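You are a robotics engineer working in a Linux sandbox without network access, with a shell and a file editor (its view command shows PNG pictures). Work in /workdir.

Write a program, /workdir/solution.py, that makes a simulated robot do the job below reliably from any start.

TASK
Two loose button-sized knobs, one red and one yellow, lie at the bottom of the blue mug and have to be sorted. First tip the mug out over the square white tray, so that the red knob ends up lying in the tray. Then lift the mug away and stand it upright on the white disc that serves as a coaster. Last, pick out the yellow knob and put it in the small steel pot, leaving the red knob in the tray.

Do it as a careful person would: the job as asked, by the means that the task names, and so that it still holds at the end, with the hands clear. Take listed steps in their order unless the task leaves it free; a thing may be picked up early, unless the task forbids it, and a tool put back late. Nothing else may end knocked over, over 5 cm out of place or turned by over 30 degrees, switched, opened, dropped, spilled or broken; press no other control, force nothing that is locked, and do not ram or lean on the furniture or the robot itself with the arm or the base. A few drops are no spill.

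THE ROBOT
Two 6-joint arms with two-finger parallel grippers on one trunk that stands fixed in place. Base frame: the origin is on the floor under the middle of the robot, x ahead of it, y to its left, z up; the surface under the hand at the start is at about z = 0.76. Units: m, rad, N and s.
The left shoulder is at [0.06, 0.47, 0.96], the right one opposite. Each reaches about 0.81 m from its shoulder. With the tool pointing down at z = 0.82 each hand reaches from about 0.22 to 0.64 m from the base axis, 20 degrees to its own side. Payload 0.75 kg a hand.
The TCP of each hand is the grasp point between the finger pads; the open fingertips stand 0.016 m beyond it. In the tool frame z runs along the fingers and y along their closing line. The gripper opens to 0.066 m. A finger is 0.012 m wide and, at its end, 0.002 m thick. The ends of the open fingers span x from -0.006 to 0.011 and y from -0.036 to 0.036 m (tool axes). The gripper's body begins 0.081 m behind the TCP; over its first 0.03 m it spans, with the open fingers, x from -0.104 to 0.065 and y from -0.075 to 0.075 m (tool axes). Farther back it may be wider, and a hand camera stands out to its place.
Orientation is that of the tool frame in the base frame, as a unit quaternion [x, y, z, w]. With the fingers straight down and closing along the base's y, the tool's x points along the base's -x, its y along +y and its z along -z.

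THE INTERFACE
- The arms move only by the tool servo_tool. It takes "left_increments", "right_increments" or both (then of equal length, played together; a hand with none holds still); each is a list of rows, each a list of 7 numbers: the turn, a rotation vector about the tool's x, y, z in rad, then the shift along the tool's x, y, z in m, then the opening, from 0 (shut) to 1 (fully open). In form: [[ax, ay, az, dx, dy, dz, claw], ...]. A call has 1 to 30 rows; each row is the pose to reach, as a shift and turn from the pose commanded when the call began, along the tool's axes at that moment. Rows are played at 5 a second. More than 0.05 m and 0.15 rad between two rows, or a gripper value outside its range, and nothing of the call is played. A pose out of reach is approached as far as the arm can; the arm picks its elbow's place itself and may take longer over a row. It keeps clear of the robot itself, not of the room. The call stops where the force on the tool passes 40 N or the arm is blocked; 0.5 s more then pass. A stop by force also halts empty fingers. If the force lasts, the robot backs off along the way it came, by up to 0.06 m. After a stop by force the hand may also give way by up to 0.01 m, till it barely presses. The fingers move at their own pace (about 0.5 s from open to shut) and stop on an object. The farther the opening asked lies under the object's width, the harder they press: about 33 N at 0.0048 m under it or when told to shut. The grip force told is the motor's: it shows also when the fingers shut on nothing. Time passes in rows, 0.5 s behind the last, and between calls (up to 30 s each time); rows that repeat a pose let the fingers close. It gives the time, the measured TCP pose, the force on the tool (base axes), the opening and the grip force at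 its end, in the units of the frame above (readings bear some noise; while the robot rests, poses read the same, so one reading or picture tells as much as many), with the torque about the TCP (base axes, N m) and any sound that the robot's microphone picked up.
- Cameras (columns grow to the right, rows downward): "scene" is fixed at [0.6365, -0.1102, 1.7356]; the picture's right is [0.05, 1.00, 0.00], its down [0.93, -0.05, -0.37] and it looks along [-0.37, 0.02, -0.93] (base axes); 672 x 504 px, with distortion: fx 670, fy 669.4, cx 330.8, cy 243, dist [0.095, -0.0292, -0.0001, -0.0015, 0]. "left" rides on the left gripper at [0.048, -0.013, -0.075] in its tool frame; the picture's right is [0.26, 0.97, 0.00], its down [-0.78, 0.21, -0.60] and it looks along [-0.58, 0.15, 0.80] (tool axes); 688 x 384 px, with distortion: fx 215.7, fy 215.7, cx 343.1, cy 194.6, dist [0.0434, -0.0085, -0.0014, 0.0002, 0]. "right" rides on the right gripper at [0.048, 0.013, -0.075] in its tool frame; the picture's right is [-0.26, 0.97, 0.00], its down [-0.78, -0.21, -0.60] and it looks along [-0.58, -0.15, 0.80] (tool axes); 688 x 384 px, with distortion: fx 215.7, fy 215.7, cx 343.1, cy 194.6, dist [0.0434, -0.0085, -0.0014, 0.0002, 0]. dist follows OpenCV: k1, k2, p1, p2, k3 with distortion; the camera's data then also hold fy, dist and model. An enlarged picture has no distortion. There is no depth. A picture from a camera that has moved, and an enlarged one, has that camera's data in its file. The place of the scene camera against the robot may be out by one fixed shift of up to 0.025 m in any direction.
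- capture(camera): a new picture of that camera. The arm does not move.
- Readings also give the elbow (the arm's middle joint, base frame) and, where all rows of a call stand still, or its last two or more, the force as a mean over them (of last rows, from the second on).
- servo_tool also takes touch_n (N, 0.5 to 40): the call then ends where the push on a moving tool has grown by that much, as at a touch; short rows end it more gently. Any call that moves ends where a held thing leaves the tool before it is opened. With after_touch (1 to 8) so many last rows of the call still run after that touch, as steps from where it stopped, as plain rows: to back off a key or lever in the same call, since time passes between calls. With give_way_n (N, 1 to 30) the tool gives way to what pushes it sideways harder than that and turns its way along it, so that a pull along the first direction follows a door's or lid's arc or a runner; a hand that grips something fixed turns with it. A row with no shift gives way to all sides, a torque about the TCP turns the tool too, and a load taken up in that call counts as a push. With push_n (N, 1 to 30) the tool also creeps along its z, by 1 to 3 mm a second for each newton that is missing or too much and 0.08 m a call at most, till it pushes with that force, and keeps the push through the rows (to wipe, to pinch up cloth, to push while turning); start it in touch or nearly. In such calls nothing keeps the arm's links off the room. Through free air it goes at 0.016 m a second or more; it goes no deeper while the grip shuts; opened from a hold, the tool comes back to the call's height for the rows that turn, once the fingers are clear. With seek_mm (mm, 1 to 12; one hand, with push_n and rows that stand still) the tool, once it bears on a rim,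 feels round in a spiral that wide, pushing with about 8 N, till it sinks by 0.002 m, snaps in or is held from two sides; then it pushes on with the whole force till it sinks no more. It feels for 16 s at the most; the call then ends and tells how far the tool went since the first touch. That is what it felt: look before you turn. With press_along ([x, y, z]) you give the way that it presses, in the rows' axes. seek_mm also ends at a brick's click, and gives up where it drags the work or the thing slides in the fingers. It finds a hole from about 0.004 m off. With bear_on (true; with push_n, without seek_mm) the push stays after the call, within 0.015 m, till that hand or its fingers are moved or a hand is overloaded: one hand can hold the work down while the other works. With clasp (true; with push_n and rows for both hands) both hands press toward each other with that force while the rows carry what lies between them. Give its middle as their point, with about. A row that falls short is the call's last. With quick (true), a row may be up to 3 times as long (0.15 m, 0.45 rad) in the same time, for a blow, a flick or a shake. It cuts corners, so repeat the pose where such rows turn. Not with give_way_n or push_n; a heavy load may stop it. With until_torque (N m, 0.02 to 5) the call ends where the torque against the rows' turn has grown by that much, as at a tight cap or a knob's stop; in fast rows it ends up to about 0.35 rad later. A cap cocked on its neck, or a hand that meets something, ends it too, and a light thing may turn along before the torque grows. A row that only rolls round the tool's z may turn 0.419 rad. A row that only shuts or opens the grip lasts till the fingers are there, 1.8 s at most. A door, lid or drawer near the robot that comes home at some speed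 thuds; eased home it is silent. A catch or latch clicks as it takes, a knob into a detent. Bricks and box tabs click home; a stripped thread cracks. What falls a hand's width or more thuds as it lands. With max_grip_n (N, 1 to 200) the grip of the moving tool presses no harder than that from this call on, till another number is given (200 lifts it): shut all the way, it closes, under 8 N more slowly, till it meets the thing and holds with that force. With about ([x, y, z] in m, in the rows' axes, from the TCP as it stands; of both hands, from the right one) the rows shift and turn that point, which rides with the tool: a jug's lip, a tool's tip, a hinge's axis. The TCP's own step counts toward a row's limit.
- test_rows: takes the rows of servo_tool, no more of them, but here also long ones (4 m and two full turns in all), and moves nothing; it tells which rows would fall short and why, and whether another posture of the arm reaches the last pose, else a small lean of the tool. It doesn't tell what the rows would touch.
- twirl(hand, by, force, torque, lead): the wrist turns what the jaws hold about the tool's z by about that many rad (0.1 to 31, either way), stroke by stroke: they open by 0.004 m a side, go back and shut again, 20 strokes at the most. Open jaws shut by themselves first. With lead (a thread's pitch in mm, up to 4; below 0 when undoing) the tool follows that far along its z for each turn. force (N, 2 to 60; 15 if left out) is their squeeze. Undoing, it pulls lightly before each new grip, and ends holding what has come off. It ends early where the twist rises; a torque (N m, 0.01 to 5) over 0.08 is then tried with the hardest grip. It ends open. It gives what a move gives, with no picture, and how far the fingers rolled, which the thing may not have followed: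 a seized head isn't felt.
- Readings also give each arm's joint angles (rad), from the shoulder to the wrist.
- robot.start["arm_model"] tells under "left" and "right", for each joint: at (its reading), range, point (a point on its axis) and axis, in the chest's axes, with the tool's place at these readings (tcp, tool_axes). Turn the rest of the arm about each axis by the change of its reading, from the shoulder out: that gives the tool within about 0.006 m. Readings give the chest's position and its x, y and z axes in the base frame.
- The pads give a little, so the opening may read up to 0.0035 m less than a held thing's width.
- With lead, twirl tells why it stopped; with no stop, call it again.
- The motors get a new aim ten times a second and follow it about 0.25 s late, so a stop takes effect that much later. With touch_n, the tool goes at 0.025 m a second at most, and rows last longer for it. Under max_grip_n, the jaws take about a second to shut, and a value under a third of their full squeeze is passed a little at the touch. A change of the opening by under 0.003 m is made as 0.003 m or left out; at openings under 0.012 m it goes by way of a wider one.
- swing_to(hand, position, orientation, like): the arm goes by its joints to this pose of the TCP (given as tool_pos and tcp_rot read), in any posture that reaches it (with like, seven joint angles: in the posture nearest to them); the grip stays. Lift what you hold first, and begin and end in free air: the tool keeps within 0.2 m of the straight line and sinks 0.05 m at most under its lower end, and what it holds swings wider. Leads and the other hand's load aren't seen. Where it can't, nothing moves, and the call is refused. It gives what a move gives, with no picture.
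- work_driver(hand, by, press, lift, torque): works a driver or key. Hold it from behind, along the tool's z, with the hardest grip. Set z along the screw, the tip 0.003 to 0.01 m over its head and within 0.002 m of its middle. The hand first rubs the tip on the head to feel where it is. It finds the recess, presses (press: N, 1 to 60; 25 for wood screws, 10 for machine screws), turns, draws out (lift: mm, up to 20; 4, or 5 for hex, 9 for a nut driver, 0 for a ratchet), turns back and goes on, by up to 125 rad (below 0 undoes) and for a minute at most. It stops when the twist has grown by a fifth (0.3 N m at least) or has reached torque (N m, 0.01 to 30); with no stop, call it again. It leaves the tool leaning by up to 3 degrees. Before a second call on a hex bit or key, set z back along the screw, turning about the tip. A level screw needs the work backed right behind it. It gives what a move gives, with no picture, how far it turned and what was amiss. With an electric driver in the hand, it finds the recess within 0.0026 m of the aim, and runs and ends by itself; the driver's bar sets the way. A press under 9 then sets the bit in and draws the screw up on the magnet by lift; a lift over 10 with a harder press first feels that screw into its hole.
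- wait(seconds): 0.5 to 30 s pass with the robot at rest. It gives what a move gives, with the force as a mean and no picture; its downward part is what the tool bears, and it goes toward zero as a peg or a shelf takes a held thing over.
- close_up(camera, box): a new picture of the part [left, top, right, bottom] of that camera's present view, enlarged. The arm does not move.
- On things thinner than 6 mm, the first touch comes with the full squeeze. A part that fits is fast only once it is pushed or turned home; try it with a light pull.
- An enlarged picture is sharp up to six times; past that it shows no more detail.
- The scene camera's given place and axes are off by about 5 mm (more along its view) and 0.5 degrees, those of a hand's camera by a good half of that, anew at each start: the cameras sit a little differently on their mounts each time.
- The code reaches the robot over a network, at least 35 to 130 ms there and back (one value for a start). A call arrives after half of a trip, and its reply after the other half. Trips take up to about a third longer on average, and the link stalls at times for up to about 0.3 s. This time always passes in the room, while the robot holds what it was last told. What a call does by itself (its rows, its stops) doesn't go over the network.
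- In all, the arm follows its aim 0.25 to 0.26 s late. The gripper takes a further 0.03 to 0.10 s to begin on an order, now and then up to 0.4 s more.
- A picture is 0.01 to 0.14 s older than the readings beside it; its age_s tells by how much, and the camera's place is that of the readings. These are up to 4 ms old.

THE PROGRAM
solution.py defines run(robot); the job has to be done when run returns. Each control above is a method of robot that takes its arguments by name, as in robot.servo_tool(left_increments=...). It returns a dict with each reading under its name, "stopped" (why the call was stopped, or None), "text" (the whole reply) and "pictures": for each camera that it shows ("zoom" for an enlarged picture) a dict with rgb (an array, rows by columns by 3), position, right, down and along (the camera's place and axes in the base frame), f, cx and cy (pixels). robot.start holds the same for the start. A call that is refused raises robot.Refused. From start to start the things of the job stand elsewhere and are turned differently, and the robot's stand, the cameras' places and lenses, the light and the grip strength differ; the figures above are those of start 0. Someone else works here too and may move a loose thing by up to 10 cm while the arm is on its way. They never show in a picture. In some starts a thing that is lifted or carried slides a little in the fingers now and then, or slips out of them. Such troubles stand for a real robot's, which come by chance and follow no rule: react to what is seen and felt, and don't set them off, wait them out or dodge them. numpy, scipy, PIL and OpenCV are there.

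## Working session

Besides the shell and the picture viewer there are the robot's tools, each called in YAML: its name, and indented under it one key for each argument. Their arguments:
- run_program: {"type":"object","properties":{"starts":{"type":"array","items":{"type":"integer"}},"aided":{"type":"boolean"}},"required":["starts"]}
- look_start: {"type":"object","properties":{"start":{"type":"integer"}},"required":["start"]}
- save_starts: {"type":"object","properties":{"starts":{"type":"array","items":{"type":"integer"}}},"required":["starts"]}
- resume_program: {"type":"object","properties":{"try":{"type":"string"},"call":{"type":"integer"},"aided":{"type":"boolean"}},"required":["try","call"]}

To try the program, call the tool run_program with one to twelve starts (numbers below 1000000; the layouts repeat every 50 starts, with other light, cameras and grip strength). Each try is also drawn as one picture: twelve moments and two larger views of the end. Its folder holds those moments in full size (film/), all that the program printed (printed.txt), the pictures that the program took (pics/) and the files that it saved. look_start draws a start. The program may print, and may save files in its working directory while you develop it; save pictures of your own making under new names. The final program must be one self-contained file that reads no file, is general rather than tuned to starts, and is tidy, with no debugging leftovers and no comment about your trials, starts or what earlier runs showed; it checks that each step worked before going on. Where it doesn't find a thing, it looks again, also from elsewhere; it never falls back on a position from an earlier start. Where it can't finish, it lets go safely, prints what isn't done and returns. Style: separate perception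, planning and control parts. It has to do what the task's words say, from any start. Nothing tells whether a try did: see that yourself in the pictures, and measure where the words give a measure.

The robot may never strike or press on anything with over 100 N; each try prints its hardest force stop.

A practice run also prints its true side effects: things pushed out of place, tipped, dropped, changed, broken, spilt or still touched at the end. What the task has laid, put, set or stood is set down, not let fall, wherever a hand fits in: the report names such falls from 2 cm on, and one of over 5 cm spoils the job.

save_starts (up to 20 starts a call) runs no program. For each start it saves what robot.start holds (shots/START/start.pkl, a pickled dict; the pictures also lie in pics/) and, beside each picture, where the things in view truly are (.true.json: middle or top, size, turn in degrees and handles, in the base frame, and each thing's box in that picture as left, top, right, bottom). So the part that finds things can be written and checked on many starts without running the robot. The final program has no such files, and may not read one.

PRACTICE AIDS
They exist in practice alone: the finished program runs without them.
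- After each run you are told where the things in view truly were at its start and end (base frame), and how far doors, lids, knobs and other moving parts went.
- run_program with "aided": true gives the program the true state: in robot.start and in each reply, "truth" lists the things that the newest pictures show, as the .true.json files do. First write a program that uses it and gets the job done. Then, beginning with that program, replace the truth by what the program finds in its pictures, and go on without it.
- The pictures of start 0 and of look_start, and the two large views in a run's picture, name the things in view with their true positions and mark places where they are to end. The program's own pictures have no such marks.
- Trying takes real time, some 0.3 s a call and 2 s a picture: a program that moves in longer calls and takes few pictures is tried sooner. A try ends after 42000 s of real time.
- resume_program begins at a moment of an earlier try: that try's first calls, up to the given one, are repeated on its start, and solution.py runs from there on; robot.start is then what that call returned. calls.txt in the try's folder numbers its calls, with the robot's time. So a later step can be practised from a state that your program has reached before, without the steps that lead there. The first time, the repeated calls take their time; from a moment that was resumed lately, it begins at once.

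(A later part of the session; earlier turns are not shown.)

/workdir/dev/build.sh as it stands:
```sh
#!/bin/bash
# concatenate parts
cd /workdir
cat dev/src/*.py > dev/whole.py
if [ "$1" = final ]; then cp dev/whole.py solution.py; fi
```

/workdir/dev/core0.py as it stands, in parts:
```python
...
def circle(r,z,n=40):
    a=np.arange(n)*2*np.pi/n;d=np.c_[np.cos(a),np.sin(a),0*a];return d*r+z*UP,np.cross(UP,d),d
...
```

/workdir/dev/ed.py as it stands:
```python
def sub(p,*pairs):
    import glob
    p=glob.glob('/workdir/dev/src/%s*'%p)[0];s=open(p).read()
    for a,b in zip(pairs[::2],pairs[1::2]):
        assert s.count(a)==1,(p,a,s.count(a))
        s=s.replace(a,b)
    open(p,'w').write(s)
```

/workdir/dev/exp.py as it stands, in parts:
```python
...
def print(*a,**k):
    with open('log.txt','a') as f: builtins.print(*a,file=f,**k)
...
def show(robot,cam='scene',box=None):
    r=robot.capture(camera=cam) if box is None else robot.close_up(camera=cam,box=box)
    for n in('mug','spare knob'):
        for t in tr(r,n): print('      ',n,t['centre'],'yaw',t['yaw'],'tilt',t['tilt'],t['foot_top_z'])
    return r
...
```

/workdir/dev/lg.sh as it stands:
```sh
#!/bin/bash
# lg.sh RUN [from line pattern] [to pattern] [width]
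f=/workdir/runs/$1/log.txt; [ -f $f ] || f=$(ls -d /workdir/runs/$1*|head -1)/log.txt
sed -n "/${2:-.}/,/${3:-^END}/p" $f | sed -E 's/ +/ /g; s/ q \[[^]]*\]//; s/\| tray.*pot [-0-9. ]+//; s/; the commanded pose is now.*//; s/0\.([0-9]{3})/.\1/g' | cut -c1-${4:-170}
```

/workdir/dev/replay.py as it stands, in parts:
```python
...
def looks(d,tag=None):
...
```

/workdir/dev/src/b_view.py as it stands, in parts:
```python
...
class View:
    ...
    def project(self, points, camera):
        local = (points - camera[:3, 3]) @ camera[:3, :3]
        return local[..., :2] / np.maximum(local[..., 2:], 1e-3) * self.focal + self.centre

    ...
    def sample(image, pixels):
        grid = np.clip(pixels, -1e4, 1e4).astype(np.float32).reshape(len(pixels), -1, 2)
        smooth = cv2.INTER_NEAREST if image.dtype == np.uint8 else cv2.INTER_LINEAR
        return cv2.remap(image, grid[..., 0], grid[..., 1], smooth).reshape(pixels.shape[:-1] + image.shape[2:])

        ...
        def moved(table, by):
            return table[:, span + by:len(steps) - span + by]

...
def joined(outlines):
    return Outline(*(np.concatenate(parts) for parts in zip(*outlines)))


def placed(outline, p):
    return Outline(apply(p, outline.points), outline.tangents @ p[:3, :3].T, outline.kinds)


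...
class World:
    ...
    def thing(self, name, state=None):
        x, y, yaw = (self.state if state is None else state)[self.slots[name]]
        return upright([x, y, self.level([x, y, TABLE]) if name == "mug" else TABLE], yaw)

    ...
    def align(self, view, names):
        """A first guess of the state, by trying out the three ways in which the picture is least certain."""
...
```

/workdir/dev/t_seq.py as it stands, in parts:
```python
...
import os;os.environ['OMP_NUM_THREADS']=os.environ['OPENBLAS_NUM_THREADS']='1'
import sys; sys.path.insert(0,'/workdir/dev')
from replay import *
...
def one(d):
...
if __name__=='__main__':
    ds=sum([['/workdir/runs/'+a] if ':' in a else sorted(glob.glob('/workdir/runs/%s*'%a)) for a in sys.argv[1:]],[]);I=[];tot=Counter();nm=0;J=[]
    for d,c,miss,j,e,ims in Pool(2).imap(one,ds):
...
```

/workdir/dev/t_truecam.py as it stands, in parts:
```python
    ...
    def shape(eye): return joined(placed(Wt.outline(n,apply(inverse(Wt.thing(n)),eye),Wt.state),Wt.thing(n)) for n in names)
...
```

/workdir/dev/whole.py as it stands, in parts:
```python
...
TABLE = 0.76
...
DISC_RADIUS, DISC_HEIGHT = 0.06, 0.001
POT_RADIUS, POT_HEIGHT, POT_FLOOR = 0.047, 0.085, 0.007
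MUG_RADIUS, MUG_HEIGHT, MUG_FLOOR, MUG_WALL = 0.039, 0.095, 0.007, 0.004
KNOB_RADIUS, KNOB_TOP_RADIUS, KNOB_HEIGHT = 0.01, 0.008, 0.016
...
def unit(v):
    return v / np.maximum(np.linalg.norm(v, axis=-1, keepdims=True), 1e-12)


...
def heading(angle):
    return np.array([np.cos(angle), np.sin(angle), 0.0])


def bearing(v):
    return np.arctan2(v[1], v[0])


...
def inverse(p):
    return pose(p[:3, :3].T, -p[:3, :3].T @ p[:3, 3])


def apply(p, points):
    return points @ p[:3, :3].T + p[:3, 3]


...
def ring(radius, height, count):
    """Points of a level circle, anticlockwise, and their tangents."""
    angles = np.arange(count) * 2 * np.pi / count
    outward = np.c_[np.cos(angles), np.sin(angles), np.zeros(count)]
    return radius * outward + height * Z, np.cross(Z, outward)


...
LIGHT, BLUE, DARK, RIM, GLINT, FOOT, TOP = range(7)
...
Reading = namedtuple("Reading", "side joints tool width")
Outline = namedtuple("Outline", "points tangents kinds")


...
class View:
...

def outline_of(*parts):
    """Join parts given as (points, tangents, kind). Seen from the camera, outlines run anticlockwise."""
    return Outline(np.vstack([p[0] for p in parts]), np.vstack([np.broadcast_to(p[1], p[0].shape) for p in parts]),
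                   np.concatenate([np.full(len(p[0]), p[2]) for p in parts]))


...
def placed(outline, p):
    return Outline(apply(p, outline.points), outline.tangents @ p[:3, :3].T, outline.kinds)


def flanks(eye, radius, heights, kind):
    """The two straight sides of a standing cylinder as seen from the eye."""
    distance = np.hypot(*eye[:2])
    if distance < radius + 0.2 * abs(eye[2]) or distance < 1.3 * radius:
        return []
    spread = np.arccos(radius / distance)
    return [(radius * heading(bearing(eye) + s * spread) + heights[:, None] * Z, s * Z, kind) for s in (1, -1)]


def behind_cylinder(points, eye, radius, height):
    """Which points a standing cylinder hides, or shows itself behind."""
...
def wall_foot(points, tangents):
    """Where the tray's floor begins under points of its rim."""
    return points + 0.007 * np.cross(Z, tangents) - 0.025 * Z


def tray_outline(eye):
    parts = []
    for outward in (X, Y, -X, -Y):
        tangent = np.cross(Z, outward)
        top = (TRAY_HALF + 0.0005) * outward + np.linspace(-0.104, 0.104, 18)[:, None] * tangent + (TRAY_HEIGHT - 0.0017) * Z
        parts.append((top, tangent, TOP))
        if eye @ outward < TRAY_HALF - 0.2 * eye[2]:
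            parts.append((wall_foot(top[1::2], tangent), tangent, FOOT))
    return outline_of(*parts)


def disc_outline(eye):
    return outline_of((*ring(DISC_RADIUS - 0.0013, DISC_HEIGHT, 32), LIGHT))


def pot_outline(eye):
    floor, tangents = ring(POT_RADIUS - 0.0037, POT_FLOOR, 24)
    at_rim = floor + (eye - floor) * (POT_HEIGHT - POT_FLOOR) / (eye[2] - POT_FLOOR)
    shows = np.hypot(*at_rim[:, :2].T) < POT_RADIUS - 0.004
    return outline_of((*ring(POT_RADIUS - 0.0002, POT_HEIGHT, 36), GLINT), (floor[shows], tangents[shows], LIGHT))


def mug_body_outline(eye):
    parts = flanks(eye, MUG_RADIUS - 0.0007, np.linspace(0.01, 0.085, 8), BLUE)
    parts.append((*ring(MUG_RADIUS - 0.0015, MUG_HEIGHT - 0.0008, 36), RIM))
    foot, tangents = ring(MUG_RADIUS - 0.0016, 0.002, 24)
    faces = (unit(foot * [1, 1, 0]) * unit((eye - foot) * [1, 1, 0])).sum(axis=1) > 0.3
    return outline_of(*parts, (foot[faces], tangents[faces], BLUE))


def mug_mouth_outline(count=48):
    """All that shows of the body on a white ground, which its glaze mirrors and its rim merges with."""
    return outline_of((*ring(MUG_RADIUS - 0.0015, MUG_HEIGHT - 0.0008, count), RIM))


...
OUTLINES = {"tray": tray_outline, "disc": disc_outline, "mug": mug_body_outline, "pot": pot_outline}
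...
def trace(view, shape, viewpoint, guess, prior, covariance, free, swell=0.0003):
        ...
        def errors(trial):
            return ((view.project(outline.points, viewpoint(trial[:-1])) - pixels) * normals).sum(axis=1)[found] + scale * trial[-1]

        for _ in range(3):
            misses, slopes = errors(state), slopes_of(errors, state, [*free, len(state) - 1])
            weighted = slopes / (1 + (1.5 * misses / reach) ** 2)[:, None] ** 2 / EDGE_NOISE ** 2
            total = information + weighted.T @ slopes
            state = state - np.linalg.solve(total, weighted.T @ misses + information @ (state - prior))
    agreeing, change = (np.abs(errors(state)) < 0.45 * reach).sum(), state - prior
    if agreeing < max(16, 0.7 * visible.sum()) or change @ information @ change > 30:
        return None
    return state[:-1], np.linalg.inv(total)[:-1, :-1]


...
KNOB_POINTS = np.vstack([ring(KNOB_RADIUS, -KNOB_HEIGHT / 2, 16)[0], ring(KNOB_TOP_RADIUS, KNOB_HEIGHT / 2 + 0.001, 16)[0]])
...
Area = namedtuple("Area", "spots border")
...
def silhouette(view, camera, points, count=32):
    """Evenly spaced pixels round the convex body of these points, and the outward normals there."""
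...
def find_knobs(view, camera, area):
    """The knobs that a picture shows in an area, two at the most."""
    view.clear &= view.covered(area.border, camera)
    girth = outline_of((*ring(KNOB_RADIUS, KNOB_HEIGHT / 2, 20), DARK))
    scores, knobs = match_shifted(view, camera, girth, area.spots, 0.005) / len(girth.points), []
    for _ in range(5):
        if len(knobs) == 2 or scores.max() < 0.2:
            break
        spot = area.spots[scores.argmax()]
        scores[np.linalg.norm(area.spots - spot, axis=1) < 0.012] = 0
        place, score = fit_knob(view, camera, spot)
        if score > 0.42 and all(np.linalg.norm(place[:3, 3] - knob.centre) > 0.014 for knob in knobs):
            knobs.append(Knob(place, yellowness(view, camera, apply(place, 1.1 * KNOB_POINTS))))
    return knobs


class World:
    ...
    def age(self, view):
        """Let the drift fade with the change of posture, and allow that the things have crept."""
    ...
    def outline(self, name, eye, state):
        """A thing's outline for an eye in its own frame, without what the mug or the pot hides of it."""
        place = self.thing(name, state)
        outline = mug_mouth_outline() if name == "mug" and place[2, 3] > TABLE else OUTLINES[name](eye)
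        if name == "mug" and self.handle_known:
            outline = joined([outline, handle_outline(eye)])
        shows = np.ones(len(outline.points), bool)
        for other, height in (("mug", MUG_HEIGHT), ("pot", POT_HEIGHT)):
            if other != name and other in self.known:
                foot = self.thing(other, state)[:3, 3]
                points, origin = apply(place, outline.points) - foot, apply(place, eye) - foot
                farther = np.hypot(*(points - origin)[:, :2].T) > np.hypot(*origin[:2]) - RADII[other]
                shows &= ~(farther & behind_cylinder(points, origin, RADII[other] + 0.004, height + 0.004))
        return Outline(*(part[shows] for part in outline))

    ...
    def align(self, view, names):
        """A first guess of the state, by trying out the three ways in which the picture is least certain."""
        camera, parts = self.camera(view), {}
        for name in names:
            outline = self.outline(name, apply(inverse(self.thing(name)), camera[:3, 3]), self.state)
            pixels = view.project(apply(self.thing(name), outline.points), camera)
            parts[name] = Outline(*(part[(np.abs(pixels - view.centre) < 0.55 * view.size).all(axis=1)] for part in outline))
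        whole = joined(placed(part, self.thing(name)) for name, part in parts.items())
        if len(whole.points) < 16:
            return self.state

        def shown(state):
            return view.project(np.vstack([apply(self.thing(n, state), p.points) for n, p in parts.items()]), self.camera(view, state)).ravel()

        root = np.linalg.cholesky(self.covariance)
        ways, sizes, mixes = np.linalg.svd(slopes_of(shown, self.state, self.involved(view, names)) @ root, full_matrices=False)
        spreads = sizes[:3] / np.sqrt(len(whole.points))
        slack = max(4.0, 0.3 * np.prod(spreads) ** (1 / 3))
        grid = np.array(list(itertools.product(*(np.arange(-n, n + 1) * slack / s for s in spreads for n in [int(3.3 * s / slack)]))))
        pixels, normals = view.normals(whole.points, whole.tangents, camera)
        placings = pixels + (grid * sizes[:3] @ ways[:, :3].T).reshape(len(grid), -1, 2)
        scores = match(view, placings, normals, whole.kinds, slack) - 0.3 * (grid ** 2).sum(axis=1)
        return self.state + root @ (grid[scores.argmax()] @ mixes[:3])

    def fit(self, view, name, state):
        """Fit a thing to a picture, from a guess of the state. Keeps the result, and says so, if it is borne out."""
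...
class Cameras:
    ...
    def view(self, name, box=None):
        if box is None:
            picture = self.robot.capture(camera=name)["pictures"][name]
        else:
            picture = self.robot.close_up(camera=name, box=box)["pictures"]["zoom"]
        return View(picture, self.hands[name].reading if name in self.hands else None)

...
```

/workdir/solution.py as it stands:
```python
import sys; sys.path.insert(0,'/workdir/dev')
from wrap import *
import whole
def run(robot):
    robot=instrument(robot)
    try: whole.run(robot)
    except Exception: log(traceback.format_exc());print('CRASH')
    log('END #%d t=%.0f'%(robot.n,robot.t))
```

View /tmp/m.png

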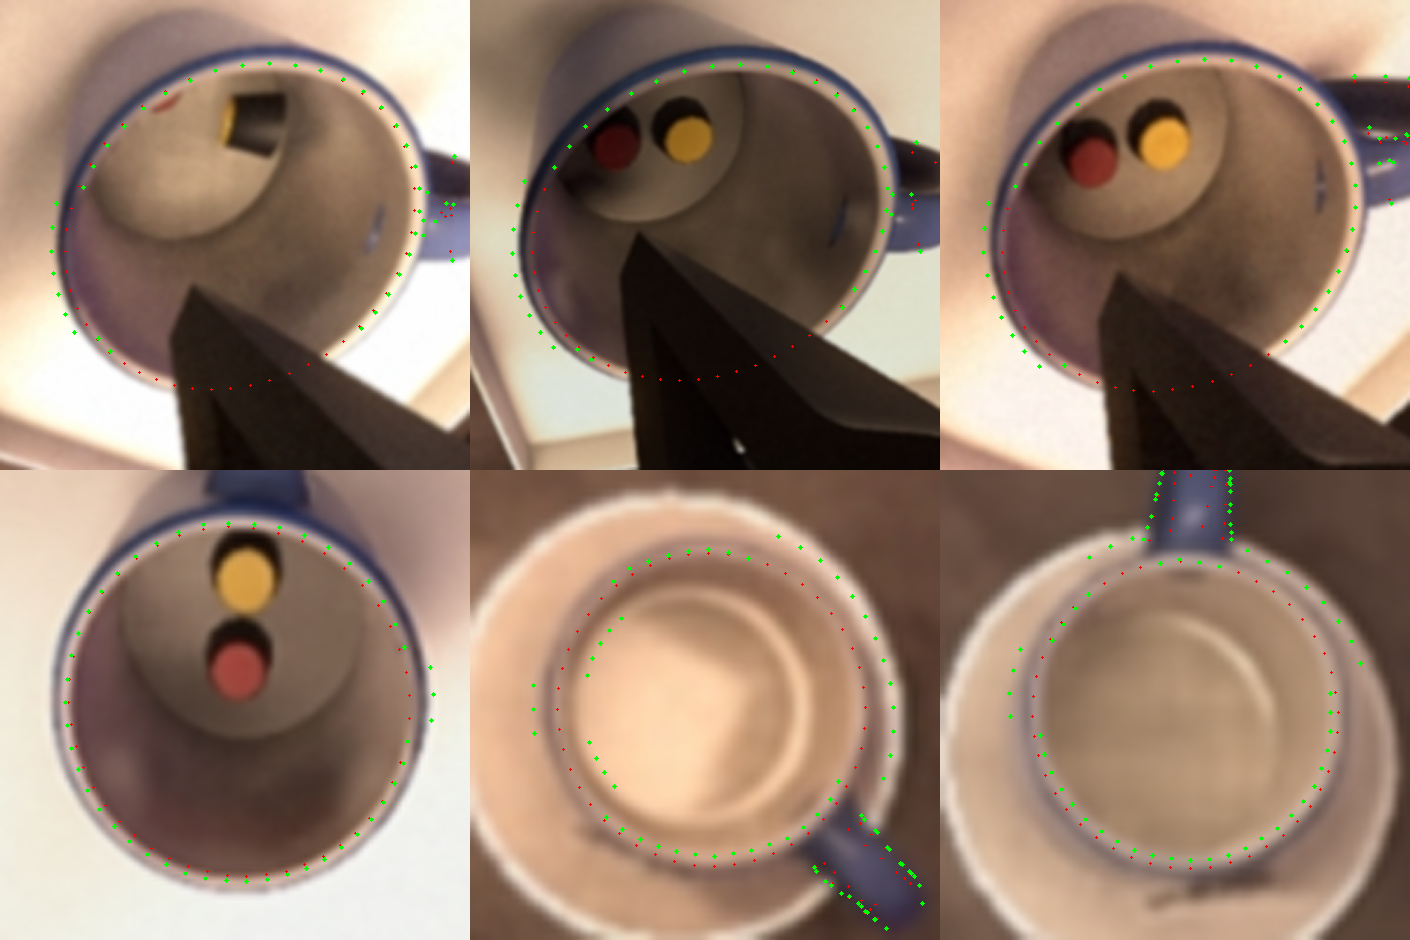

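```bash
cd /workdir && python - <<'E'
import sys,re; sys.path.insert(0,'dev')
from ed import sub
sub('b_','''        steps = np.arange(-2 * reach - span, 2 * reach + span + 1) / 2
''','''        steps = np.arange(-2 * reach - 2 * span, 2 * reach + 2 * span + 1) / 2
''',
'''            return table[:, span + by:len(steps) - span + by]
''','''            return table[:, 2 * span + by:len(steps) - 2 * span + by]
''',
'''np.maximum(moved(profile, -2 - half), moved(profile, -span))''','''np.max([moved(profile, -by) for by in range(2 + half, 2 * span)], axis=0)''',
'offsets = steps[span:-span]','offsets = steps[2 * span:-2 * span]',
'''        self.age(view)
        seen = set()
        for _ in range(2):
            for name in OUTLINES:
                if name in self.known - seen and self.fit(view, name, self.align(view, [name] if seen else self.known)):
                    seen.add(name)
            if not seen:
                break
        seen.update(''','''        self.age(view)
        seen = self.recognise(view)
        seen.update(''',
'''    def observe(self, view, wanted=()):
''','''    def in_view(self, view, name):
        camera, place = self.camera(view), self.thing(name)
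        points = apply(place, OUTLINES[name](apply(inverse(place), camera[:3, 3])).points)
        return view.sample(view.clear, view.project(points, camera)[:, None]).mean() > 0.5

    def recognise(self, view):
        """Fit the known things one by one, beginning with the one that lets most of them fit. Returns their names."""
        names = [name for name in OUTLINES if name in self.known]
        guess, best, most = self.align(view, names), self, set()
        for first in names:
            trial = copy.deepcopy(self)
            if trial.fit(view, first, guess):
                seen = {first}
                for name in 2 * names:
                    if name not in seen and trial.fit(view, name, trial.align(view, [name])):
                        seen.add(name)
                if len(seen) > len(most):
                    best, most = trial, seen
                if not any(trial.in_view(view, name) for name in self.known - seen):
                    break
        self.state, self.covariance, self.witnesses = best.state, best.covariance, best.witnesses
        return most

    def observe(self, view, wanted=()):
''',
'''        whole = joined(placed(part, self.thing(name)) for name, part in parts.items())
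        if len(whole.points) < 16:
            return self.state
''','''        if sum(len(part.points) for part in parts.values()) < 16:
            return self.state
        whole = joined(placed(part, self.thing(name)) for name, part in parts.items())
''',
'''                    vars(self).update(vars(trial))
''','''                    trial.knobs = self.knobs
                    vars(self).update(vars(trial))
''')
E
dev/build.sh; time python dev/t_seq.py 020 021
```

```text
020_start2  tray   2.3  -3.7  -0.3° jump max 3 s99m
020_start3  tray   5.1  -2.2  -0.2° jump max 4 
020_start4  tray   5.7  -3.6   0.0° jump max 4 s89p
020_start5  tray  -5.6  -0.8   0.3° jump max 4 
020_start6  tray   3.4  -2.7  -0.6° jump max 6 
020_start7  tray   4.2   2.5   0.3° jump max 5 
020_start8  tray   6.4  -1.0   0.5° jump max 7 
020_start9  tray  -2.4  -3.7   0.2° jump max 5 
021_start1  tray   4.3  -4.9  -0.3° jump max 8 l44m s83m s87m
021_start10  tray   0.9  -1.3  -0.2° jump max 3 
021_start11  tray   1.9   1.8  -0.2° jump max 5 s96d s97d
021_start12  tray   1.1  -0.5   0.2° jump max 2 
021_start13  tray   2.3  -2.2  -0.2° jump max 8 l71m
021_start14  tray  -5.0   1.9  -0.5° jump max 5 l56m s57m r58m l60m s61m r62m l64m r66m l68m s69m r70m l72m s73m r74m l76m s77m r78m
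021_start15  tray   1.3   0.7  -0.7° jump max 4 
021_start16  tray  -1.6   1.8  -0.2° jump max 4 s81m s86m
021_start17  tray  -1.7   0.3   0.4° jump max 6 
021_start18  tray  -7.5  -0.9  -0.1° jump max 3 
021_start19  tray  -7.2   0.4  -0.2° jump max 3 
021_start54  tray   8.2   0.3  -0.2° jump max 9 
{'handle': 303, 'mug': 353, 'pot': 292, 'tray': 517, 'disc': 333} missed 27 jump rms 2.07
real	1m40.709s
user	3m11.336s
sys	0m3.139s
```

```bash
cd /workdir && cat > /tmp/why.py <<'E'
import sys,inspect; sys.path.insert(0,'/workdir/dev')
import whole
src=inspect.getsource(whole.trace).replace("    if agreeing < max(16","    if len(outline.points)>47 and (outline.kinds==RIM).any(): print('   agree',agreeing,'vis',visible.sum(),'rim',(np.abs(errors(state)) < 0.45 * reach)[(outline.kinds==RIM)[found]].sum(),visible[outline.kinds==RIM].sum(),'chi %.1f'%(change @ information @ change),'reach',reach,'swell %.4f'%state[-1])\n    if agreeing < max(16")
exec(src,whole.__dict__)
import t_seq
for a in sys.argv[1:]: print(t_seq.one('/workdir/runs/'+a)[2])
E
python /tmp/why.py 021_start1:44 | tail -6;python /tmp/why.py 021_start13:71 | tail -6
```

```text
   agree 39 vis 60 rim 35 36 chi 1.7 reach 4 swell 0.0004
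   agree 39 vis 60 rim 35 36 chi 1.7 reach 4 swell 0.0004
   agree 38 vis 60 rim 34 36 chi 1.7 reach 4 swell 0.0004
   agree 38 vis 60 rim 34 36 chi 1.7 reach 4 swell 0.0004
   agree 40 vis 60 rim 35 36 chi 2.1 reach 4 swell 0.0003
['l44m']
   agree 30 vis 45 rim 30 35 chi 1.8 reach 5 swell 0.0003
   agree 30 vis 45 rim 30 35 chi 1.8 reach 5 swell 0.0003
   agree 30 vis 45 rim 30 35 chi 1.8 reach 5 swell 0.0003
   agree 30 vis 45 rim 30 35 chi 1.8 reach 5 swell 0.0003
   agree 31 vis 45 rim 30 35 chi 3.3 reach 5 swell 0.0003
['l71m']
```

```bash
cd /workdir && dev/lg.sh 021_start17 '^> sort_knobs' 'PRINT #148' 190 | grep -v '^ look' | head -50
```

```text
> sort_knobs #102 t=168.1
> count_knobs #102 t=168.1
 l follow #103 at [0.23 0.32 1.17] err [-0.3 4.2 -0.9] 0.8° w 65.6 F 15
> confirm #103 t=172.9 tray
 knobs #106 right -> [ .313 -.101 .772] t96 y32 [ .364 -.104 .772] t180 y0 | knob .367 -.104 .772 t180 y92 | knob .315 -.101 .773 t97 y58
 knobs #108 left -> [ .312 -.099 .772] t96 y7 [ .364 -.103 .772] t180 y0 | knob .367 -.104 .772 t180 y92 | knob .315 -.101 .773 t97 y58
 knobs #110 scene -> [ .313 -.101 .772] t96 y30 [ .367 -.104 .772] t180 y0 | knob .367 -.104 .772 t180 y92 | knob .315 -.101 .773 t97 y58
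> pot_knob #110 t=172.9
> take_knob #110 t=172.9 left
> hover #110 t=172.9 left
 l follow #111 at [ .303 -.095 .827] err [2. 2.5 2.6] 1.0° w 33.6 F 33
 l settle x1 #112 at [ .303 -.095 .827] err [ 1.3 -0.9 1.1] 0.7° w 33.6 F 8
 knobs #114 left -> [ .312 -0.1 .771] t0 y2 | knob .367 -.104 .772 t180 y92 | knob .315 -.101 .773 t97 y58
 l follow #115 at [ .303 -.091 .827] err [-1.4 0.3 0.4] 0.4° w 33.6 F 9
 knobs #117 left -> | knob .367 -.104 .772 t180 y92 | knob .315 -.101 .773 t97 y58
PRINT #117 t=185 Trying again: the knob is not where it was.
> recover #117 t=184.8
 l follow #118 at [ .295 -.085 .896] err [-0.9 -0.6 -1.1] 0.5° w 33.6 F 9
 l follow #119 at [0.23 0.32 1.17] err [-0.3 -0.2 -1.7] 0.4° w 65.6 F 8
> sort_knobs #119 t=192.8
> count_knobs #119 t=192.8
> confirm #119 t=192.8 tray
 knobs #122 right -> [ .313 -.101 .772] t96 y29 [ .364 -.104 .772] t180 y0 | knob .367 -.104 .772 t180 y92 | knob .315 -.101 .773 t97 y58
 knobs #124 left -> [ .313 -.099 .772] t96 y6 [ .364 -.103 .772] t180 y0 | knob .367 -.104 .772 t180 y92 | knob .315 -.101 .773 t97 y58
 knobs #126 scene -> [ .313 -.101 .772] t96 y27 [ .367 -.104 .772] t180 y0 | knob .367 -.104 .772 t180 y92 | knob .315 -.101 .773 t97 y58
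> pot_knob #126 t=192.8
> take_knob #126 t=192.8 left
> hover #126 t=192.8 left
 l follow #127 at [ .303 -.095 .827] err [1.1 0.8 0.3] 0.7° w 33.6 F 32
 knobs #129 left -> [ .312 -0.1 .771] t0 y2 | knob .367 -.104 .772 t180 y92 | knob .315 -.101 .773 t97 y58
 l follow #130 at [ .304 -.091 .827] err [-0.4 -1.3 -0.8] 0.6° w 33.6 F 36
 knobs #132 left -> | knob .367 -.104 .772 t180 y92 | knob .315 -.101 .773 t97 y58
PRINT #132 t=204 Trying again: the knob is not where it was.
> recover #132 t=203.8
 l follow #133 at [ .297 -.087 .895] err [ 0.6 -0.6 -1.6] 0.5° w 33.6 F 8
 l follow #134 at [0.23 0.32 1.17] err [ 1.4 -1.6 -1.4] 0.1° w 65.6 F 9
> sort_knobs #134 t=211.8
> count_knobs #134 t=211.8
> confirm #134 t=211.8 tray
 knobs #137 right -> [ .313 -.101 .772] t96 y36 [ .364 -.104 .772] t180 y0 | knob .367 -.104 .772 t180 y92 | knob .315 -.101 .773 t97 y58
 knobs #139 left -> [ .312 -.099 .772] t96 y7 [ .364 -.103 .772] t180 y0 | knob .367 -.104 .772 t180 y92 | knob .315 -.101 .773 t97 y58
 knobs #141 scene -> [ .313 -.101 .772] t96 y28 [ .367 -.104 .772] t180 y0 | knob .367 -.104 .772 t180 y92 | knob .315 -.101 .773 t97 y58
> pot_knob #141 t=211.8
> take_knob #141 t=211.8 left
> hover #141 t=211.8 left
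 l follow #142 at [ .303 -.095 .827] err [ 1.8 -1.1 0.6] 0.4° w 33.6 F 32
 l settle x1 #143 at [ .303 -.095 .827] err [-0.5 -0.6 -1.8] 0.3° w 33.6 F 39
 knobs #145 left -> [ .311 -0.1 .771] t0 y1 | knob .367 -.104 .772 t180 y92 | knob .315 -.101 .773 t97 y58
 l follow #146 at [ .303 -.091 .827] err [-1.8 -0.6 -0.5] 0.4° w 33.6 F 35
 knobs #148 left -> | knob .367 -.104 .772 t180 y92 | knob .315 -.101 .773 t97 y58
```

```bash
cd /workdir && python - <<'E'
import sys; sys.path.insert(0,'dev')
from ed import sub
sub('b_','''        outline = mug_mouth_outline() if name == "mug" and place[2, 3] > TABLE else OUTLINES[name](eye)
        if name == "mug" and self.handle_known:
''','''        on_white = name == "mug" and place[2, 3] > TABLE
        outline = mug_mouth_outline() if on_white else OUTLINES[name](eye)
        if name == "mug" and self.handle_known and not (on_white and eye[2] < 0.26):
''')
E
dev/build.sh; cat > dev/v_knob.py <<'E'
"""v_knob.py RUN:n,n ... draws knob fits"""
import sys; sys.path.insert(0,'/workdir/dev')
from replay import *
import whole
ims=[];fk=whole.fit_knob;tried=[]
def spy(*a): r=fk(*a);tried.append(r);return r
whole.fit_knob=spy
for a in sys.argv[1:]:
    d,ns=a.split(':');ns=[int(n) for n in ns.split(',')]
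    for r in looks('/workdir/runs/'+d,'knob'):
        if r['n']>max(ns): break
        if r['n'] not in ns: continue
        W,v=r['W'],r['v'];cam=W.camera(v);tried.clear();ks=find_knobs(v,cam,Area(*r['area']))
        print(d,r['n'],[('%.3f %.3f t%d'%(*p[:2,3],np.degrees(np.arccos(p[2,2]))),round(float(s),2)) for p,s in tried],[round(k.yellowness) for k in ks])
        im=np.ascontiguousarray((v.rgb*(0.7+0.3*v.clear[...,None])).astype(np.uint8))
        for p,s in tried:
            for q in silhouette(v,cam,apply(p,KNOB_POINTS))[0]: cv2.circle(im,tuple(q.astype(int).tolist()),1,(0,255,0) if s>.42 else (255,0,0),-1)
        k=min(460/im.shape[1],400/im.shape[0]);im=cv2.resize(im,None,fx=k,fy=k);o=np.zeros((400,460,3),np.uint8);o[:im.shape[0],:im.shape[1]]=im[:400,:460];ims.append(o)
while len(ims)%3: ims.append(ims[0]*0)
cv2.imwrite('/tmp/m.png',np.vstack([np.hstack(ims[i:i+3]) for i in range(0,len(ims),3)])[...,::-1])
E
python dev/v_knob.py 021_start17:108,114,117
```

```text
021_start17 108 [('0.312 -0.099 t96', 0.87), ('0.364 -0.103 t180', 0.92)] [8, 0]
021_start17 114 [('0.312 -0.100 t0', 0.89), ('0.360 -0.104 t96', 0.36), ('0.315 -0.099 t96', 0.46), ('0.309 -0.098 t96', 0.68), ('0.309 -0.098 t96', 0.67)] [2]
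021_start17 117 [('0.313 -0.099 t0', 0.33)] []
```

View /tmp/m.png

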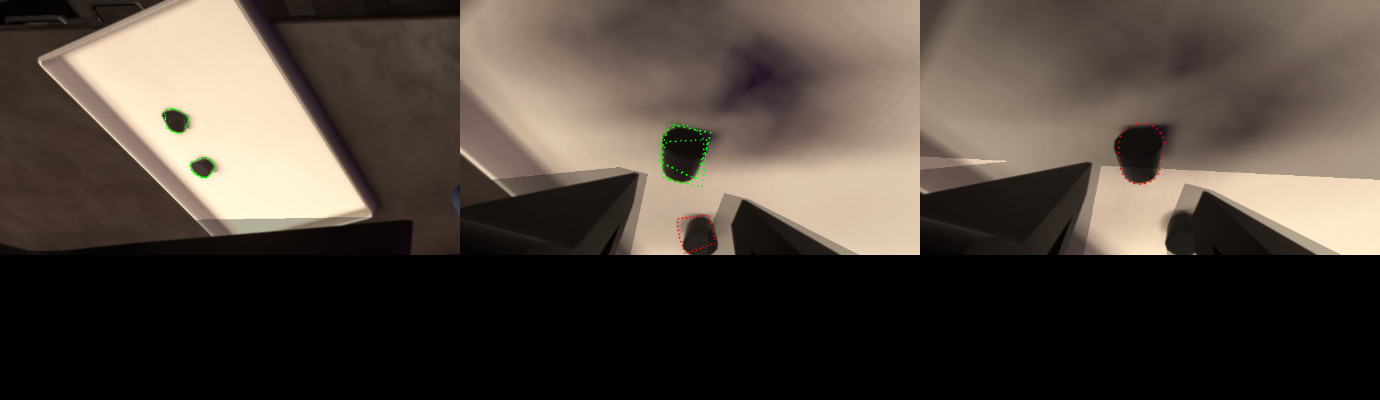

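```bash
cd /workdir && python - <<'E'
import sys; sys.path.insert(0,'dev')
from ed import sub
sub('b_','''        ahead = (points - camera[:3, 3]) @ camera[:3, 2] > 0.002
        if ahead.sum() > 2:
            corners = np.clip(self.project(points[ahead], camera), -2e4, 2e4).round().astype(np.int32)
            cv2.fillConvexPoly(mask, cv2.convexHull(corners), 1)
''','''        depths = (points - camera[:3, 3]) @ camera[:3, 2] - 0.005
        ahead = depths > 0
        if ahead.any():
            shares = depths[ahead, None] / (depths[ahead, None] - depths[~ahead])
            cuts = points[ahead, None] + shares[..., None] * (points[~ahead] - points[ahead, None])
            corners = self.project(np.vstack([points[ahead], cuts.reshape(-1, 3)]), camera)
            cv2.fillConvexPoly(mask, cv2.convexHull(corners.round().astype(np.int32)), 1)
''')
E
dev/build.sh; python dev/v_knob.py 021_start17:117;  dev/lg.sh 021_start13 '^> sort_knobs' 'END' 150 | grep -E 'look|^>' | grep -A22 -m1 '> confirm.*pot' | cut -c1-60;  grep -E "look.*\['pot'\]" runs/021_start13/log.txt | sed -E 's/ +/ /g' | cut -c1-120 | tail -5; grep -E "look.*\['pot'\]" runs/021_start10/log.txt | sed -E 's/ +/ /g' | cut -c1-110 | tail -14
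```

```text
021_start17 117 [('0.312 -0.100 t0', 0.84), ('0.315 -0.099 t96', 0.39), ('0.310 -0.095 t96', 0.48), ('0.319 -0.057 t96', 0.06), ('0.309 -0.097 t96', 0.59)] [1]
> confirm #139 t=223.9 pot
 look #140 scene ['pot'] -> disc,handle,mug,pot,tray mug 2.7
 look #142 left ['pot'] -> mug 2.7 -0.7 -0.3° | mug .424 .27
 look #143 scene ['pot'] -> disc,handle,mug,tray mug 2.7 -0.
 look #144 right ['pot'] -> tray mug 2.7 -0.8 -0.2° | mug .4
 look #146 left ['pot'] -> mug 2.7 -0.8 -0.2° | mug .424 .27
 look #147 scene ['pot'] -> disc,handle,mug,tray mug 2.7 -0.
 look #148 right ['pot'] -> tray mug 2.7 -0.8 -0.2° | mug .4
 look #150 left ['pot'] -> mug 2.7 -0.8 -0.2° | mug .424 .27
 look #151 scene ['pot'] -> disc,handle,mug,tray mug 2.5 -0.
 look #152 right ['pot'] -> tray mug 2.5 -0.7 -0.3° | mug .4
> lay_knob #152 t=235.3 left
> release_knob #154 t=242.4 left
> count_knobs #159 t=249.1
> confirm #160 t=255.1 tray
 look #161 scene ['tray'] -> disc,handle,mug,pot,tray mug 2.
 look #162 right [] -> tray mug 2.5 -0.6 -0.4° | mug .424 .2
 look #164 left [] -> disc,handle,mug,pot,tray mug 2.8 -1.3 
 look #166 scene [] -> disc,handle,mug,pot,tray mug 2.5 -0.9
> pot_knob #167 t=255.1
> take_knob #167 t=255.1 left
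> hover #167 t=255.1 left
 look #169 left [] -> tray mug 2.6 -1.0 -0.5° | mug .424 .27
 look #359 right ['pot'] -> tray | tray 2.3 -2.0 -0.0° disc 3.8 -3.1 pot 4.1 -3.0 mug 2.4 -0.9 -0.7° | mug 0.424 0.277 0
 look #361 left ['pot'] -> | tray 2.3 -2.0 -0.0° disc 3.8 -3.1 pot 4.1 -3.0 mug 2.4 -0.9 -0.7° | mug 0.424 0.277 0.809 t
 look #362 scene ['pot'] -> disc,handle,mug,pot,tray | tray 2.3 -1.9 -0.0° disc 3.8 -3.2 pot 4.0 -2.6 mug 2.6 -1.0 -0.5°
 look #363 right ['pot'] -> tray | tray 2.4 -1.9 -0.0° disc 3.8 -3.2 pot 4.0 -2.6 mug 2.6 -1.0 -0.5° | mug 0.424 0.277 0
 look #365 left ['pot'] -> disc,handle,mug,pot,tray | tray 2.5 -2.1 -0.1° disc 3.0 -2.5 pot 3.7 -1.9 mug 2.9 -1.4 -1.1° 
 look #140 scene ['pot'] -> disc,handle,mug,tray | tray 0.8 -0.9 -0.1° disc -0.4 -1.6 pot -0.2 -0.2 mug 1.1 1.
 look #141 right ['pot'] -> disc,tray | tray 0.8 -1.1 -0.1° disc -0.4 -1.6 pot -0.2 -0.3 mug 1.1 1.0 -0.2° | m
 look #143 left ['pot'] -> | tray 0.8 -1.1 -0.1° disc -0.4 -1.6 pot -0.2 -0.3 mug 1.1 1.0 -0.2° | mug 0.419 0.
 look #144 scene ['pot'] -> disc,handle,mug,tray | tray 0.9 -0.9 -0.1° disc -0.4 -1.6 pot -0.2 -0.3 mug 1.1 1.
 look #145 right ['pot'] -> disc,tray | tray 0.9 -1.0 -0.1° disc -0.4 -1.6 pot -0.2 -0.3 mug 1.2 0.9 -0.2° | m
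 look #147 left ['pot'] -> | tray 0.9 -1.0 -0.1° disc -0.4 -1.6 pot -0.2 -0.3 mug 1.2 0.9 -0.2° | mug 0.419 0.
 look #148 scene ['pot'] -> disc,handle,mug,tray | tray 0.9 -1.0 -0.1° disc -0.3 -1.6 pot -0.2 -0.3 mug 1.1 1.
 look #149 right ['pot'] -> disc,tray | tray 0.9 -1.1 -0.1° disc -0.3 -1.6 pot -0.2 -0.4 mug 1.1 1.0 -0.2° | m
 look #176 scene ['pot'] -> disc,handle,mug,pot,tray | tray 1.0 -1.1 -0.1° disc -0.3 -1.6 pot 0.3 -0.5 mug 1.1
 look #178 left ['pot'] -> pot | tray 0.8 -1.2 -0.0° disc -0.6 -1.6 pot -0.5 -0.3 mug 0.8 1.0 -0.3° | mug 0.41
 look #194 left ['pot'] -> handle,mug | tray 1.0 -1.1 -0.1° disc -0.3 -1.4 pot -0.5 -0.8 mug 0.8 1.1 -0.5° | m
 look #195 scene ['pot'] -> disc,handle,mug,tray | tray 1.0 -1.1 -0.1° disc -0.4 -1.6 pot -0.5 -0.8 mug 0.8 1.
 look #196 right ['pot'] -> disc,tray | tray 1.0 -1.2 -0.0° disc -0.3 -1.5 pot -0.5 -0.8 mug 0.8 1.0 -0.4° | m
 look #198 left ['pot'] -> pot | tray 1.1 -1.1 -0.0° disc -0.1 -1.5 pot 1.4 -1.1 mug 1.0 1.0 -0.4° | mug 0.419
```

```bash
cd /workdir && python dev/replay.py 021_start13 142 361 >/dev/null; cp /tmp/m.png /tmp/a.png; python dev/replay.py 021_start10 143 194 > /dev/null;  cp /tmp/m.png /tmp/b.png; dev/lg.sh 021_start15 '> confirm.*pot' '> count_knobs' 150; python dev/replay.py 021_start15 104 106 >/dev/null; python -c "
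import cv2,numpy as np
cv2.imwrite('/tmp/m.png',np.vstack([cv2.imread('/tmp/%s.png'%a)[:384] for a in 'abm']))"
```

```text
> confirm #100 t=155.3 pot
 look #101 scene ['pot'] -> disc,handle,mug,pot,tray mug 3.4 1.2 0.1° | mug .432 .183 .809 t0 y76 | knob .408 .005 .773 t97 y-34 | knob .255 -.056 .80
 l follow #102 at [.311 0.27 .884] err [-1.3 -1.5 -4.2] 0.7° w 18.0 F 16
 l settle x1 #103 at [.311 0.27 .884] err [-0.4 -0.2 -1.3] 0.3° w 18.0 F 10
 look #104 left ['pot'] -> mug 3.4 1.2 0.1° | mug .432 .183 .809 t0 y76 | knob .408 .005 .773 t97 y-34 | knob .308 .270 .871 t3 y-34
 look #105 scene ['pot'] -> disc,handle,mug,tray mug 3.4 1.2 0.2° | mug .432 .183 .809 t0 y76 | knob .408 .005 .773 t97 y-34 | knob .308 .270 .871 t3 
 look #106 right ['pot'] -> pot,tray mug 3.4 1.2 0.2° | mug .432 .183 .809 t0 y76 | knob .408 .005 .773 t97 y-34 | knob .309 .270 .871 t3 y-34
> release_knob #106 t=161.1 left
 l follow #107 at [0.31 0.27 .879] err [ 2.1 -1.5 1.9] 0.6° w 18.0 F 5
 l settle x1 #108 at [0.31 0.27 .879] err [-0.8 0.8 -1.6] 0.2° w 18.0 F 5
 l follow #109 at [0.31 0.27 .804] err [-1.9 1.1 -1. ] 0.6° w 18.0 F 8
 l settle x1 #110 at [0.31 0.27 .804] err [-1.1 0.4 -1.4] 0.3° w 18.0 F 6
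 grip .024 -> .0201
 l follow #112 at [0.31 0.27 .879] err [-0.6 0.6 -2.7] 0.4° w 20.1 F 11
> count_knobs #112 t=175.8
```

View /tmp/m.png

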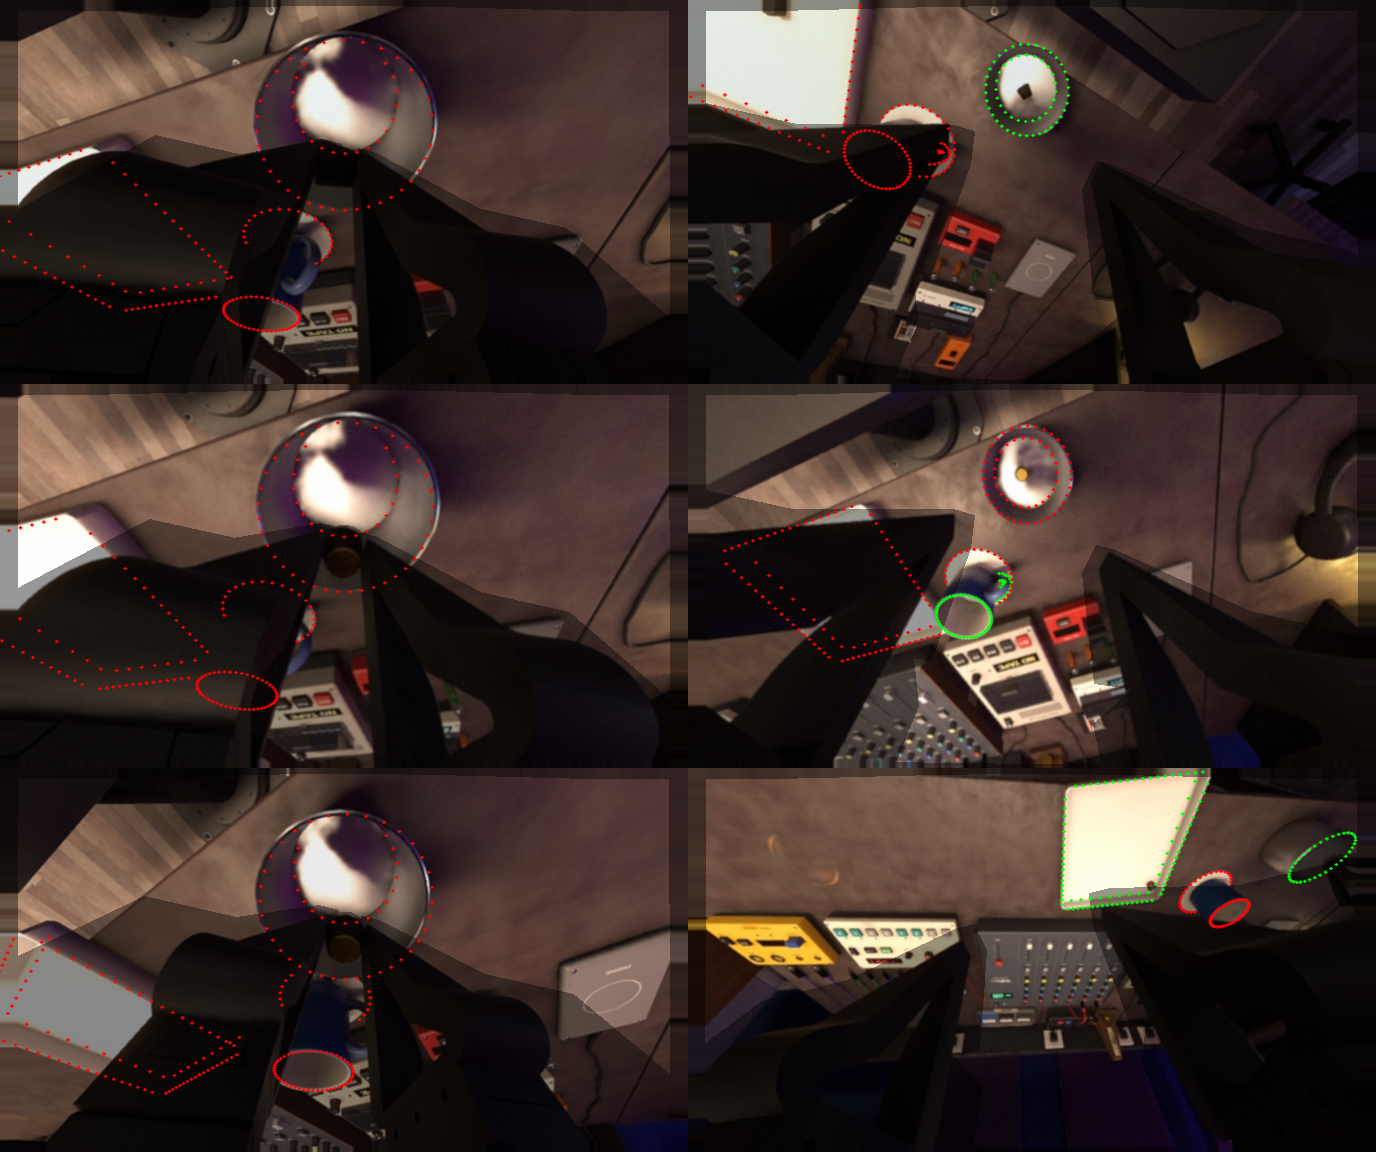

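```bash
cd /workdir && python - <<'E'
import sys; sys.path.insert(0,'dev')
from ed import sub
sub('b_','''        on_white = name == "mug" and place[2, 3] > TABLE
        outline = mug_mouth_outline() if on_white else OUTLINES[name](eye)
        if name == "mug" and self.handle_known and not (on_white and eye[2] < 0.26):
''','''        outline = mug_mouth_outline() if name == "mug" and place[2, 3] > TABLE else OUTLINES[name](eye)
        if name == "mug" and self.handle_known:
''',
'''Outline = namedtuple("Outline", "points tangents kinds")
''','''# `odds` is the share of such points at which an edge has to show.
Outline = namedtuple("Outline", "points tangents kinds odds")
''',
'''def outline_of(*parts):
    """Join parts given as (points, tangents, kind). Seen from the camera, outlines run anticlockwise."""
    return Outline(np.vstack([p[0] for p in parts]), np.vstack([np.broadcast_to(p[1], p[0].shape) for p in parts]),
                   np.concatenate([np.full(len(p[0]), p[2]) for p in parts]))
''','''def edge(points, tangents, kind, odds=0.7):
    """An outline of one kind. Seen from the camera, outlines run anticlockwise."""
    return Outline(points, np.broadcast_to(tangents, points.shape), np.full(len(points), kind), np.full(len(points), odds))
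''',
'''    return Outline(apply(p, outline.points), outline.tangents @ p[:3, :3].T, outline.kinds)
''','''    return outline._replace(points=apply(p, outline.points), tangents=outline.tangents @ p[:3, :3].T)


def only(outline, chosen):
    return Outline(*(part[chosen] for part in outline))
''',
'''    return [(radius * heading(bearing(eye) + s * spread) + heights[:, None] * Z, s * Z, kind) for s in (1, -1)]''',
'''    return [edge(radius * heading(bearing(eye) + s * spread) + heights[:, None] * Z, s * Z, kind) for s in (1, -1)]''',
'''        parts.append((top, tangent, TOP))
''','''        parts.append(edge(top, tangent, TOP))
''','''            parts.append((wall_foot(top[1::2], tangent), tangent, FOOT))
    return outline_of(*parts)''','''            parts.append(edge(wall_foot(top[1::2], tangent), tangent, FOOT))
    return joined(parts)''',
'''    return outline_of((*ring(DISC_RADIUS - 0.0013, DISC_HEIGHT, 32), LIGHT))''','''    return edge(*ring(DISC_RADIUS - 0.0013, DISC_HEIGHT, 32), LIGHT)''',
'''def pot_outline(eye):
    floor, tangents = ring(POT_RADIUS - 0.0037, POT_FLOOR, 24)
    at_rim = floor + (eye - floor) * (POT_HEIGHT - POT_FLOOR) / (eye[2] - POT_FLOOR)
    shows = np.hypot(*at_rim[:, :2].T) < POT_RADIUS - 0.004
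    return outline_of((*ring(POT_RADIUS - 0.0002, POT_HEIGHT, 36), GLINT), (floor[shows], tangents[shows], LIGHT))
''','''def pot_outline(eye):
    """The rim, and what shows of the floor: that is bright, unless it mirrors an arm."""
    floor = edge(*ring(POT_RADIUS - 0.0037, POT_FLOOR, 24), LIGHT, 0.3)
    at_rim = floor.points + (eye - floor.points) * (POT_HEIGHT - POT_FLOOR) / (eye[2] - POT_FLOOR)
    rim = edge(*ring(POT_RADIUS - 0.0002, POT_HEIGHT, 36 if np.linalg.norm(eye) > 0.28 else 60), GLINT)
    return joined([rim, only(floor, np.hypot(*at_rim[:, :2].T) < POT_RADIUS - 0.004)])
''',
'''    parts = flanks(eye, MUG_RADIUS - 0.0007, np.linspace(0.01, 0.085, 8), BLUE)
    parts.append((*ring(MUG_RADIUS - 0.0015, MUG_HEIGHT - 0.0008, 36), RIM))
    foot, tangents = ring(MUG_RADIUS - 0.0016, 0.002, 24)
    faces = (unit(foot * [1, 1, 0]) * unit((eye - foot) * [1, 1, 0])).sum(axis=1) > 0.3
    return outline_of(*parts, (foot[faces], tangents[faces], BLUE))
''','''    foot = edge(*ring(MUG_RADIUS - 0.0016, 0.002, 24), BLUE)
    faces = (unit(foot.points * [1, 1, 0]) * unit((eye - foot.points) * [1, 1, 0])).sum(axis=1) > 0.3
    return joined([*flanks(eye, MUG_RADIUS - 0.0007, np.linspace(0.01, 0.085, 8), BLUE), mug_mouth_outline(36), only(foot, faces)])
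''',
'''    return outline_of((*ring(MUG_RADIUS - 0.0015, MUG_HEIGHT - 0.0008, count), RIM))''','''    return edge(*ring(MUG_RADIUS - 0.0015, MUG_HEIGHT - 0.0008, count), RIM)''',
'''    parts = []
    for s in (1, -1):
        points = middle + s * half * across
        shows = ~behind_cylinder(points, eye, MUG_RADIUS + 0.002, MUG_HEIGHT + 0.002)
        parts.append((points[shows], s * tangents[shows], BLUE))
    return outline_of(*parts)
''','''    sides = joined(edge(middle + s * half * across, s * tangents, BLUE, 0.3) for s in (1, -1))
    return only(sides, ~behind_cylinder(sides.points, eye, MUG_RADIUS + 0.002, MUG_HEIGHT + 0.002))
''',
'max(16, 0.7 * visible.sum())','max(16, outline.odds[visible].sum())',
'outline_of((*ring(KNOB_RADIUS, KNOB_HEIGHT / 2, 20), DARK))','edge(*ring(KNOB_RADIUS, KNOB_HEIGHT / 2, 20), DARK)',
'return Outline(*(part[shows] for part in outline))','return only(outline, shows)',
'Outline(*(part[(np.abs(pixels - view.centre) < 0.55 * view.size).all(axis=1)] for part in outline))','only(outline, (np.abs(pixels - view.centre) < 0.55 * view.size).all(axis=1))')
E
dev/build.sh; grep -n outline_of dev/whole.py; UPTO=200 python dev/t_seq.py 021_start10 021_start13 021_start15 021_start1:100 021_start18; for s in 10 13 17; do dev/lg.sh 021_start$s '> take_mug.*left' 'new grip' 150 | tail -5; done
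```

```text
021_start10  tray   1.0  -1.3  -0.0° jump max 3 
021_start13  tray   2.1  -2.0   0.1° jump max 8 
021_start15  tray   1.5  -0.3  -0.5° jump max 4 s114p l117p s119p l122p s123p l126p s127p l130p s131p l134p s135p l138p s139p l142p s143p
021_start1  tray   4.3  -5.2  -0.4° jump max 8 
021_start18  tray  -7.5  -1.3  -0.2° jump max 3 
{'handle': 151, 'pot': 117, 'mug': 162, 'tray': 224, 'disc': 146} missed 15 jump rms 1.73
 l follow #199 at [.311 .297 .918] err [ 0.7 2.5 -0. ] 0.3° w 65.5 F 7
 look #200 left [] -> handle,mug mug 0.6 1.7 -1.2° | mug .419 .185 .809 t0 y99 | knob .332 -.135 .773 t97 y58 | knob .285 .307 .772 t0 y-175
 knobs #201 left -> [.285 .306 .775] t0 y278 | knob .332 -.135 .773 t97 y58 | knob .285 .307 .772 t0 y-175
 l follow #202 at [0.23 0.32 1.17] err [ 2.3 3.4 -0.4] 1.0° w 65.5 F 9
END #202 t=301
 l follow #366 at [.305 .378 .918] err [ 0.5 -0.1 -0.1] 0.2° w 65.9 F 7
 look #367 left [] -> handle,mug mug 3.0 -1.5 -1.4° | mug .424 .277 .809 t0 y115 | knob .340 .082 .772 t180 y157 | knob .280 .388 .773 t97 y136
 knobs #368 left -> [.283 .386 .776] t96 y20 | knob .340 .082 .772 t180 y157 | knob .280 .388 .773 t97 y136
 l follow #369 at [0.23 0.32 1.17] err [ 1.1 0.4 -2.6] 0.6° w 65.9 F 10
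END #369 t=518
> give_up #327 t=445.8
> recover #327 t=445.8
 l follow #328 at [ .297 -.085 .895] err [-0.1 0.6 -1.1] 0.2° w 33.6 F 8
 l follow #329 at [0.23 0.32 1.17] err [-0.3 0.4 -4. ] 0.4° w 65.6 F 9
END #329 t=454
```

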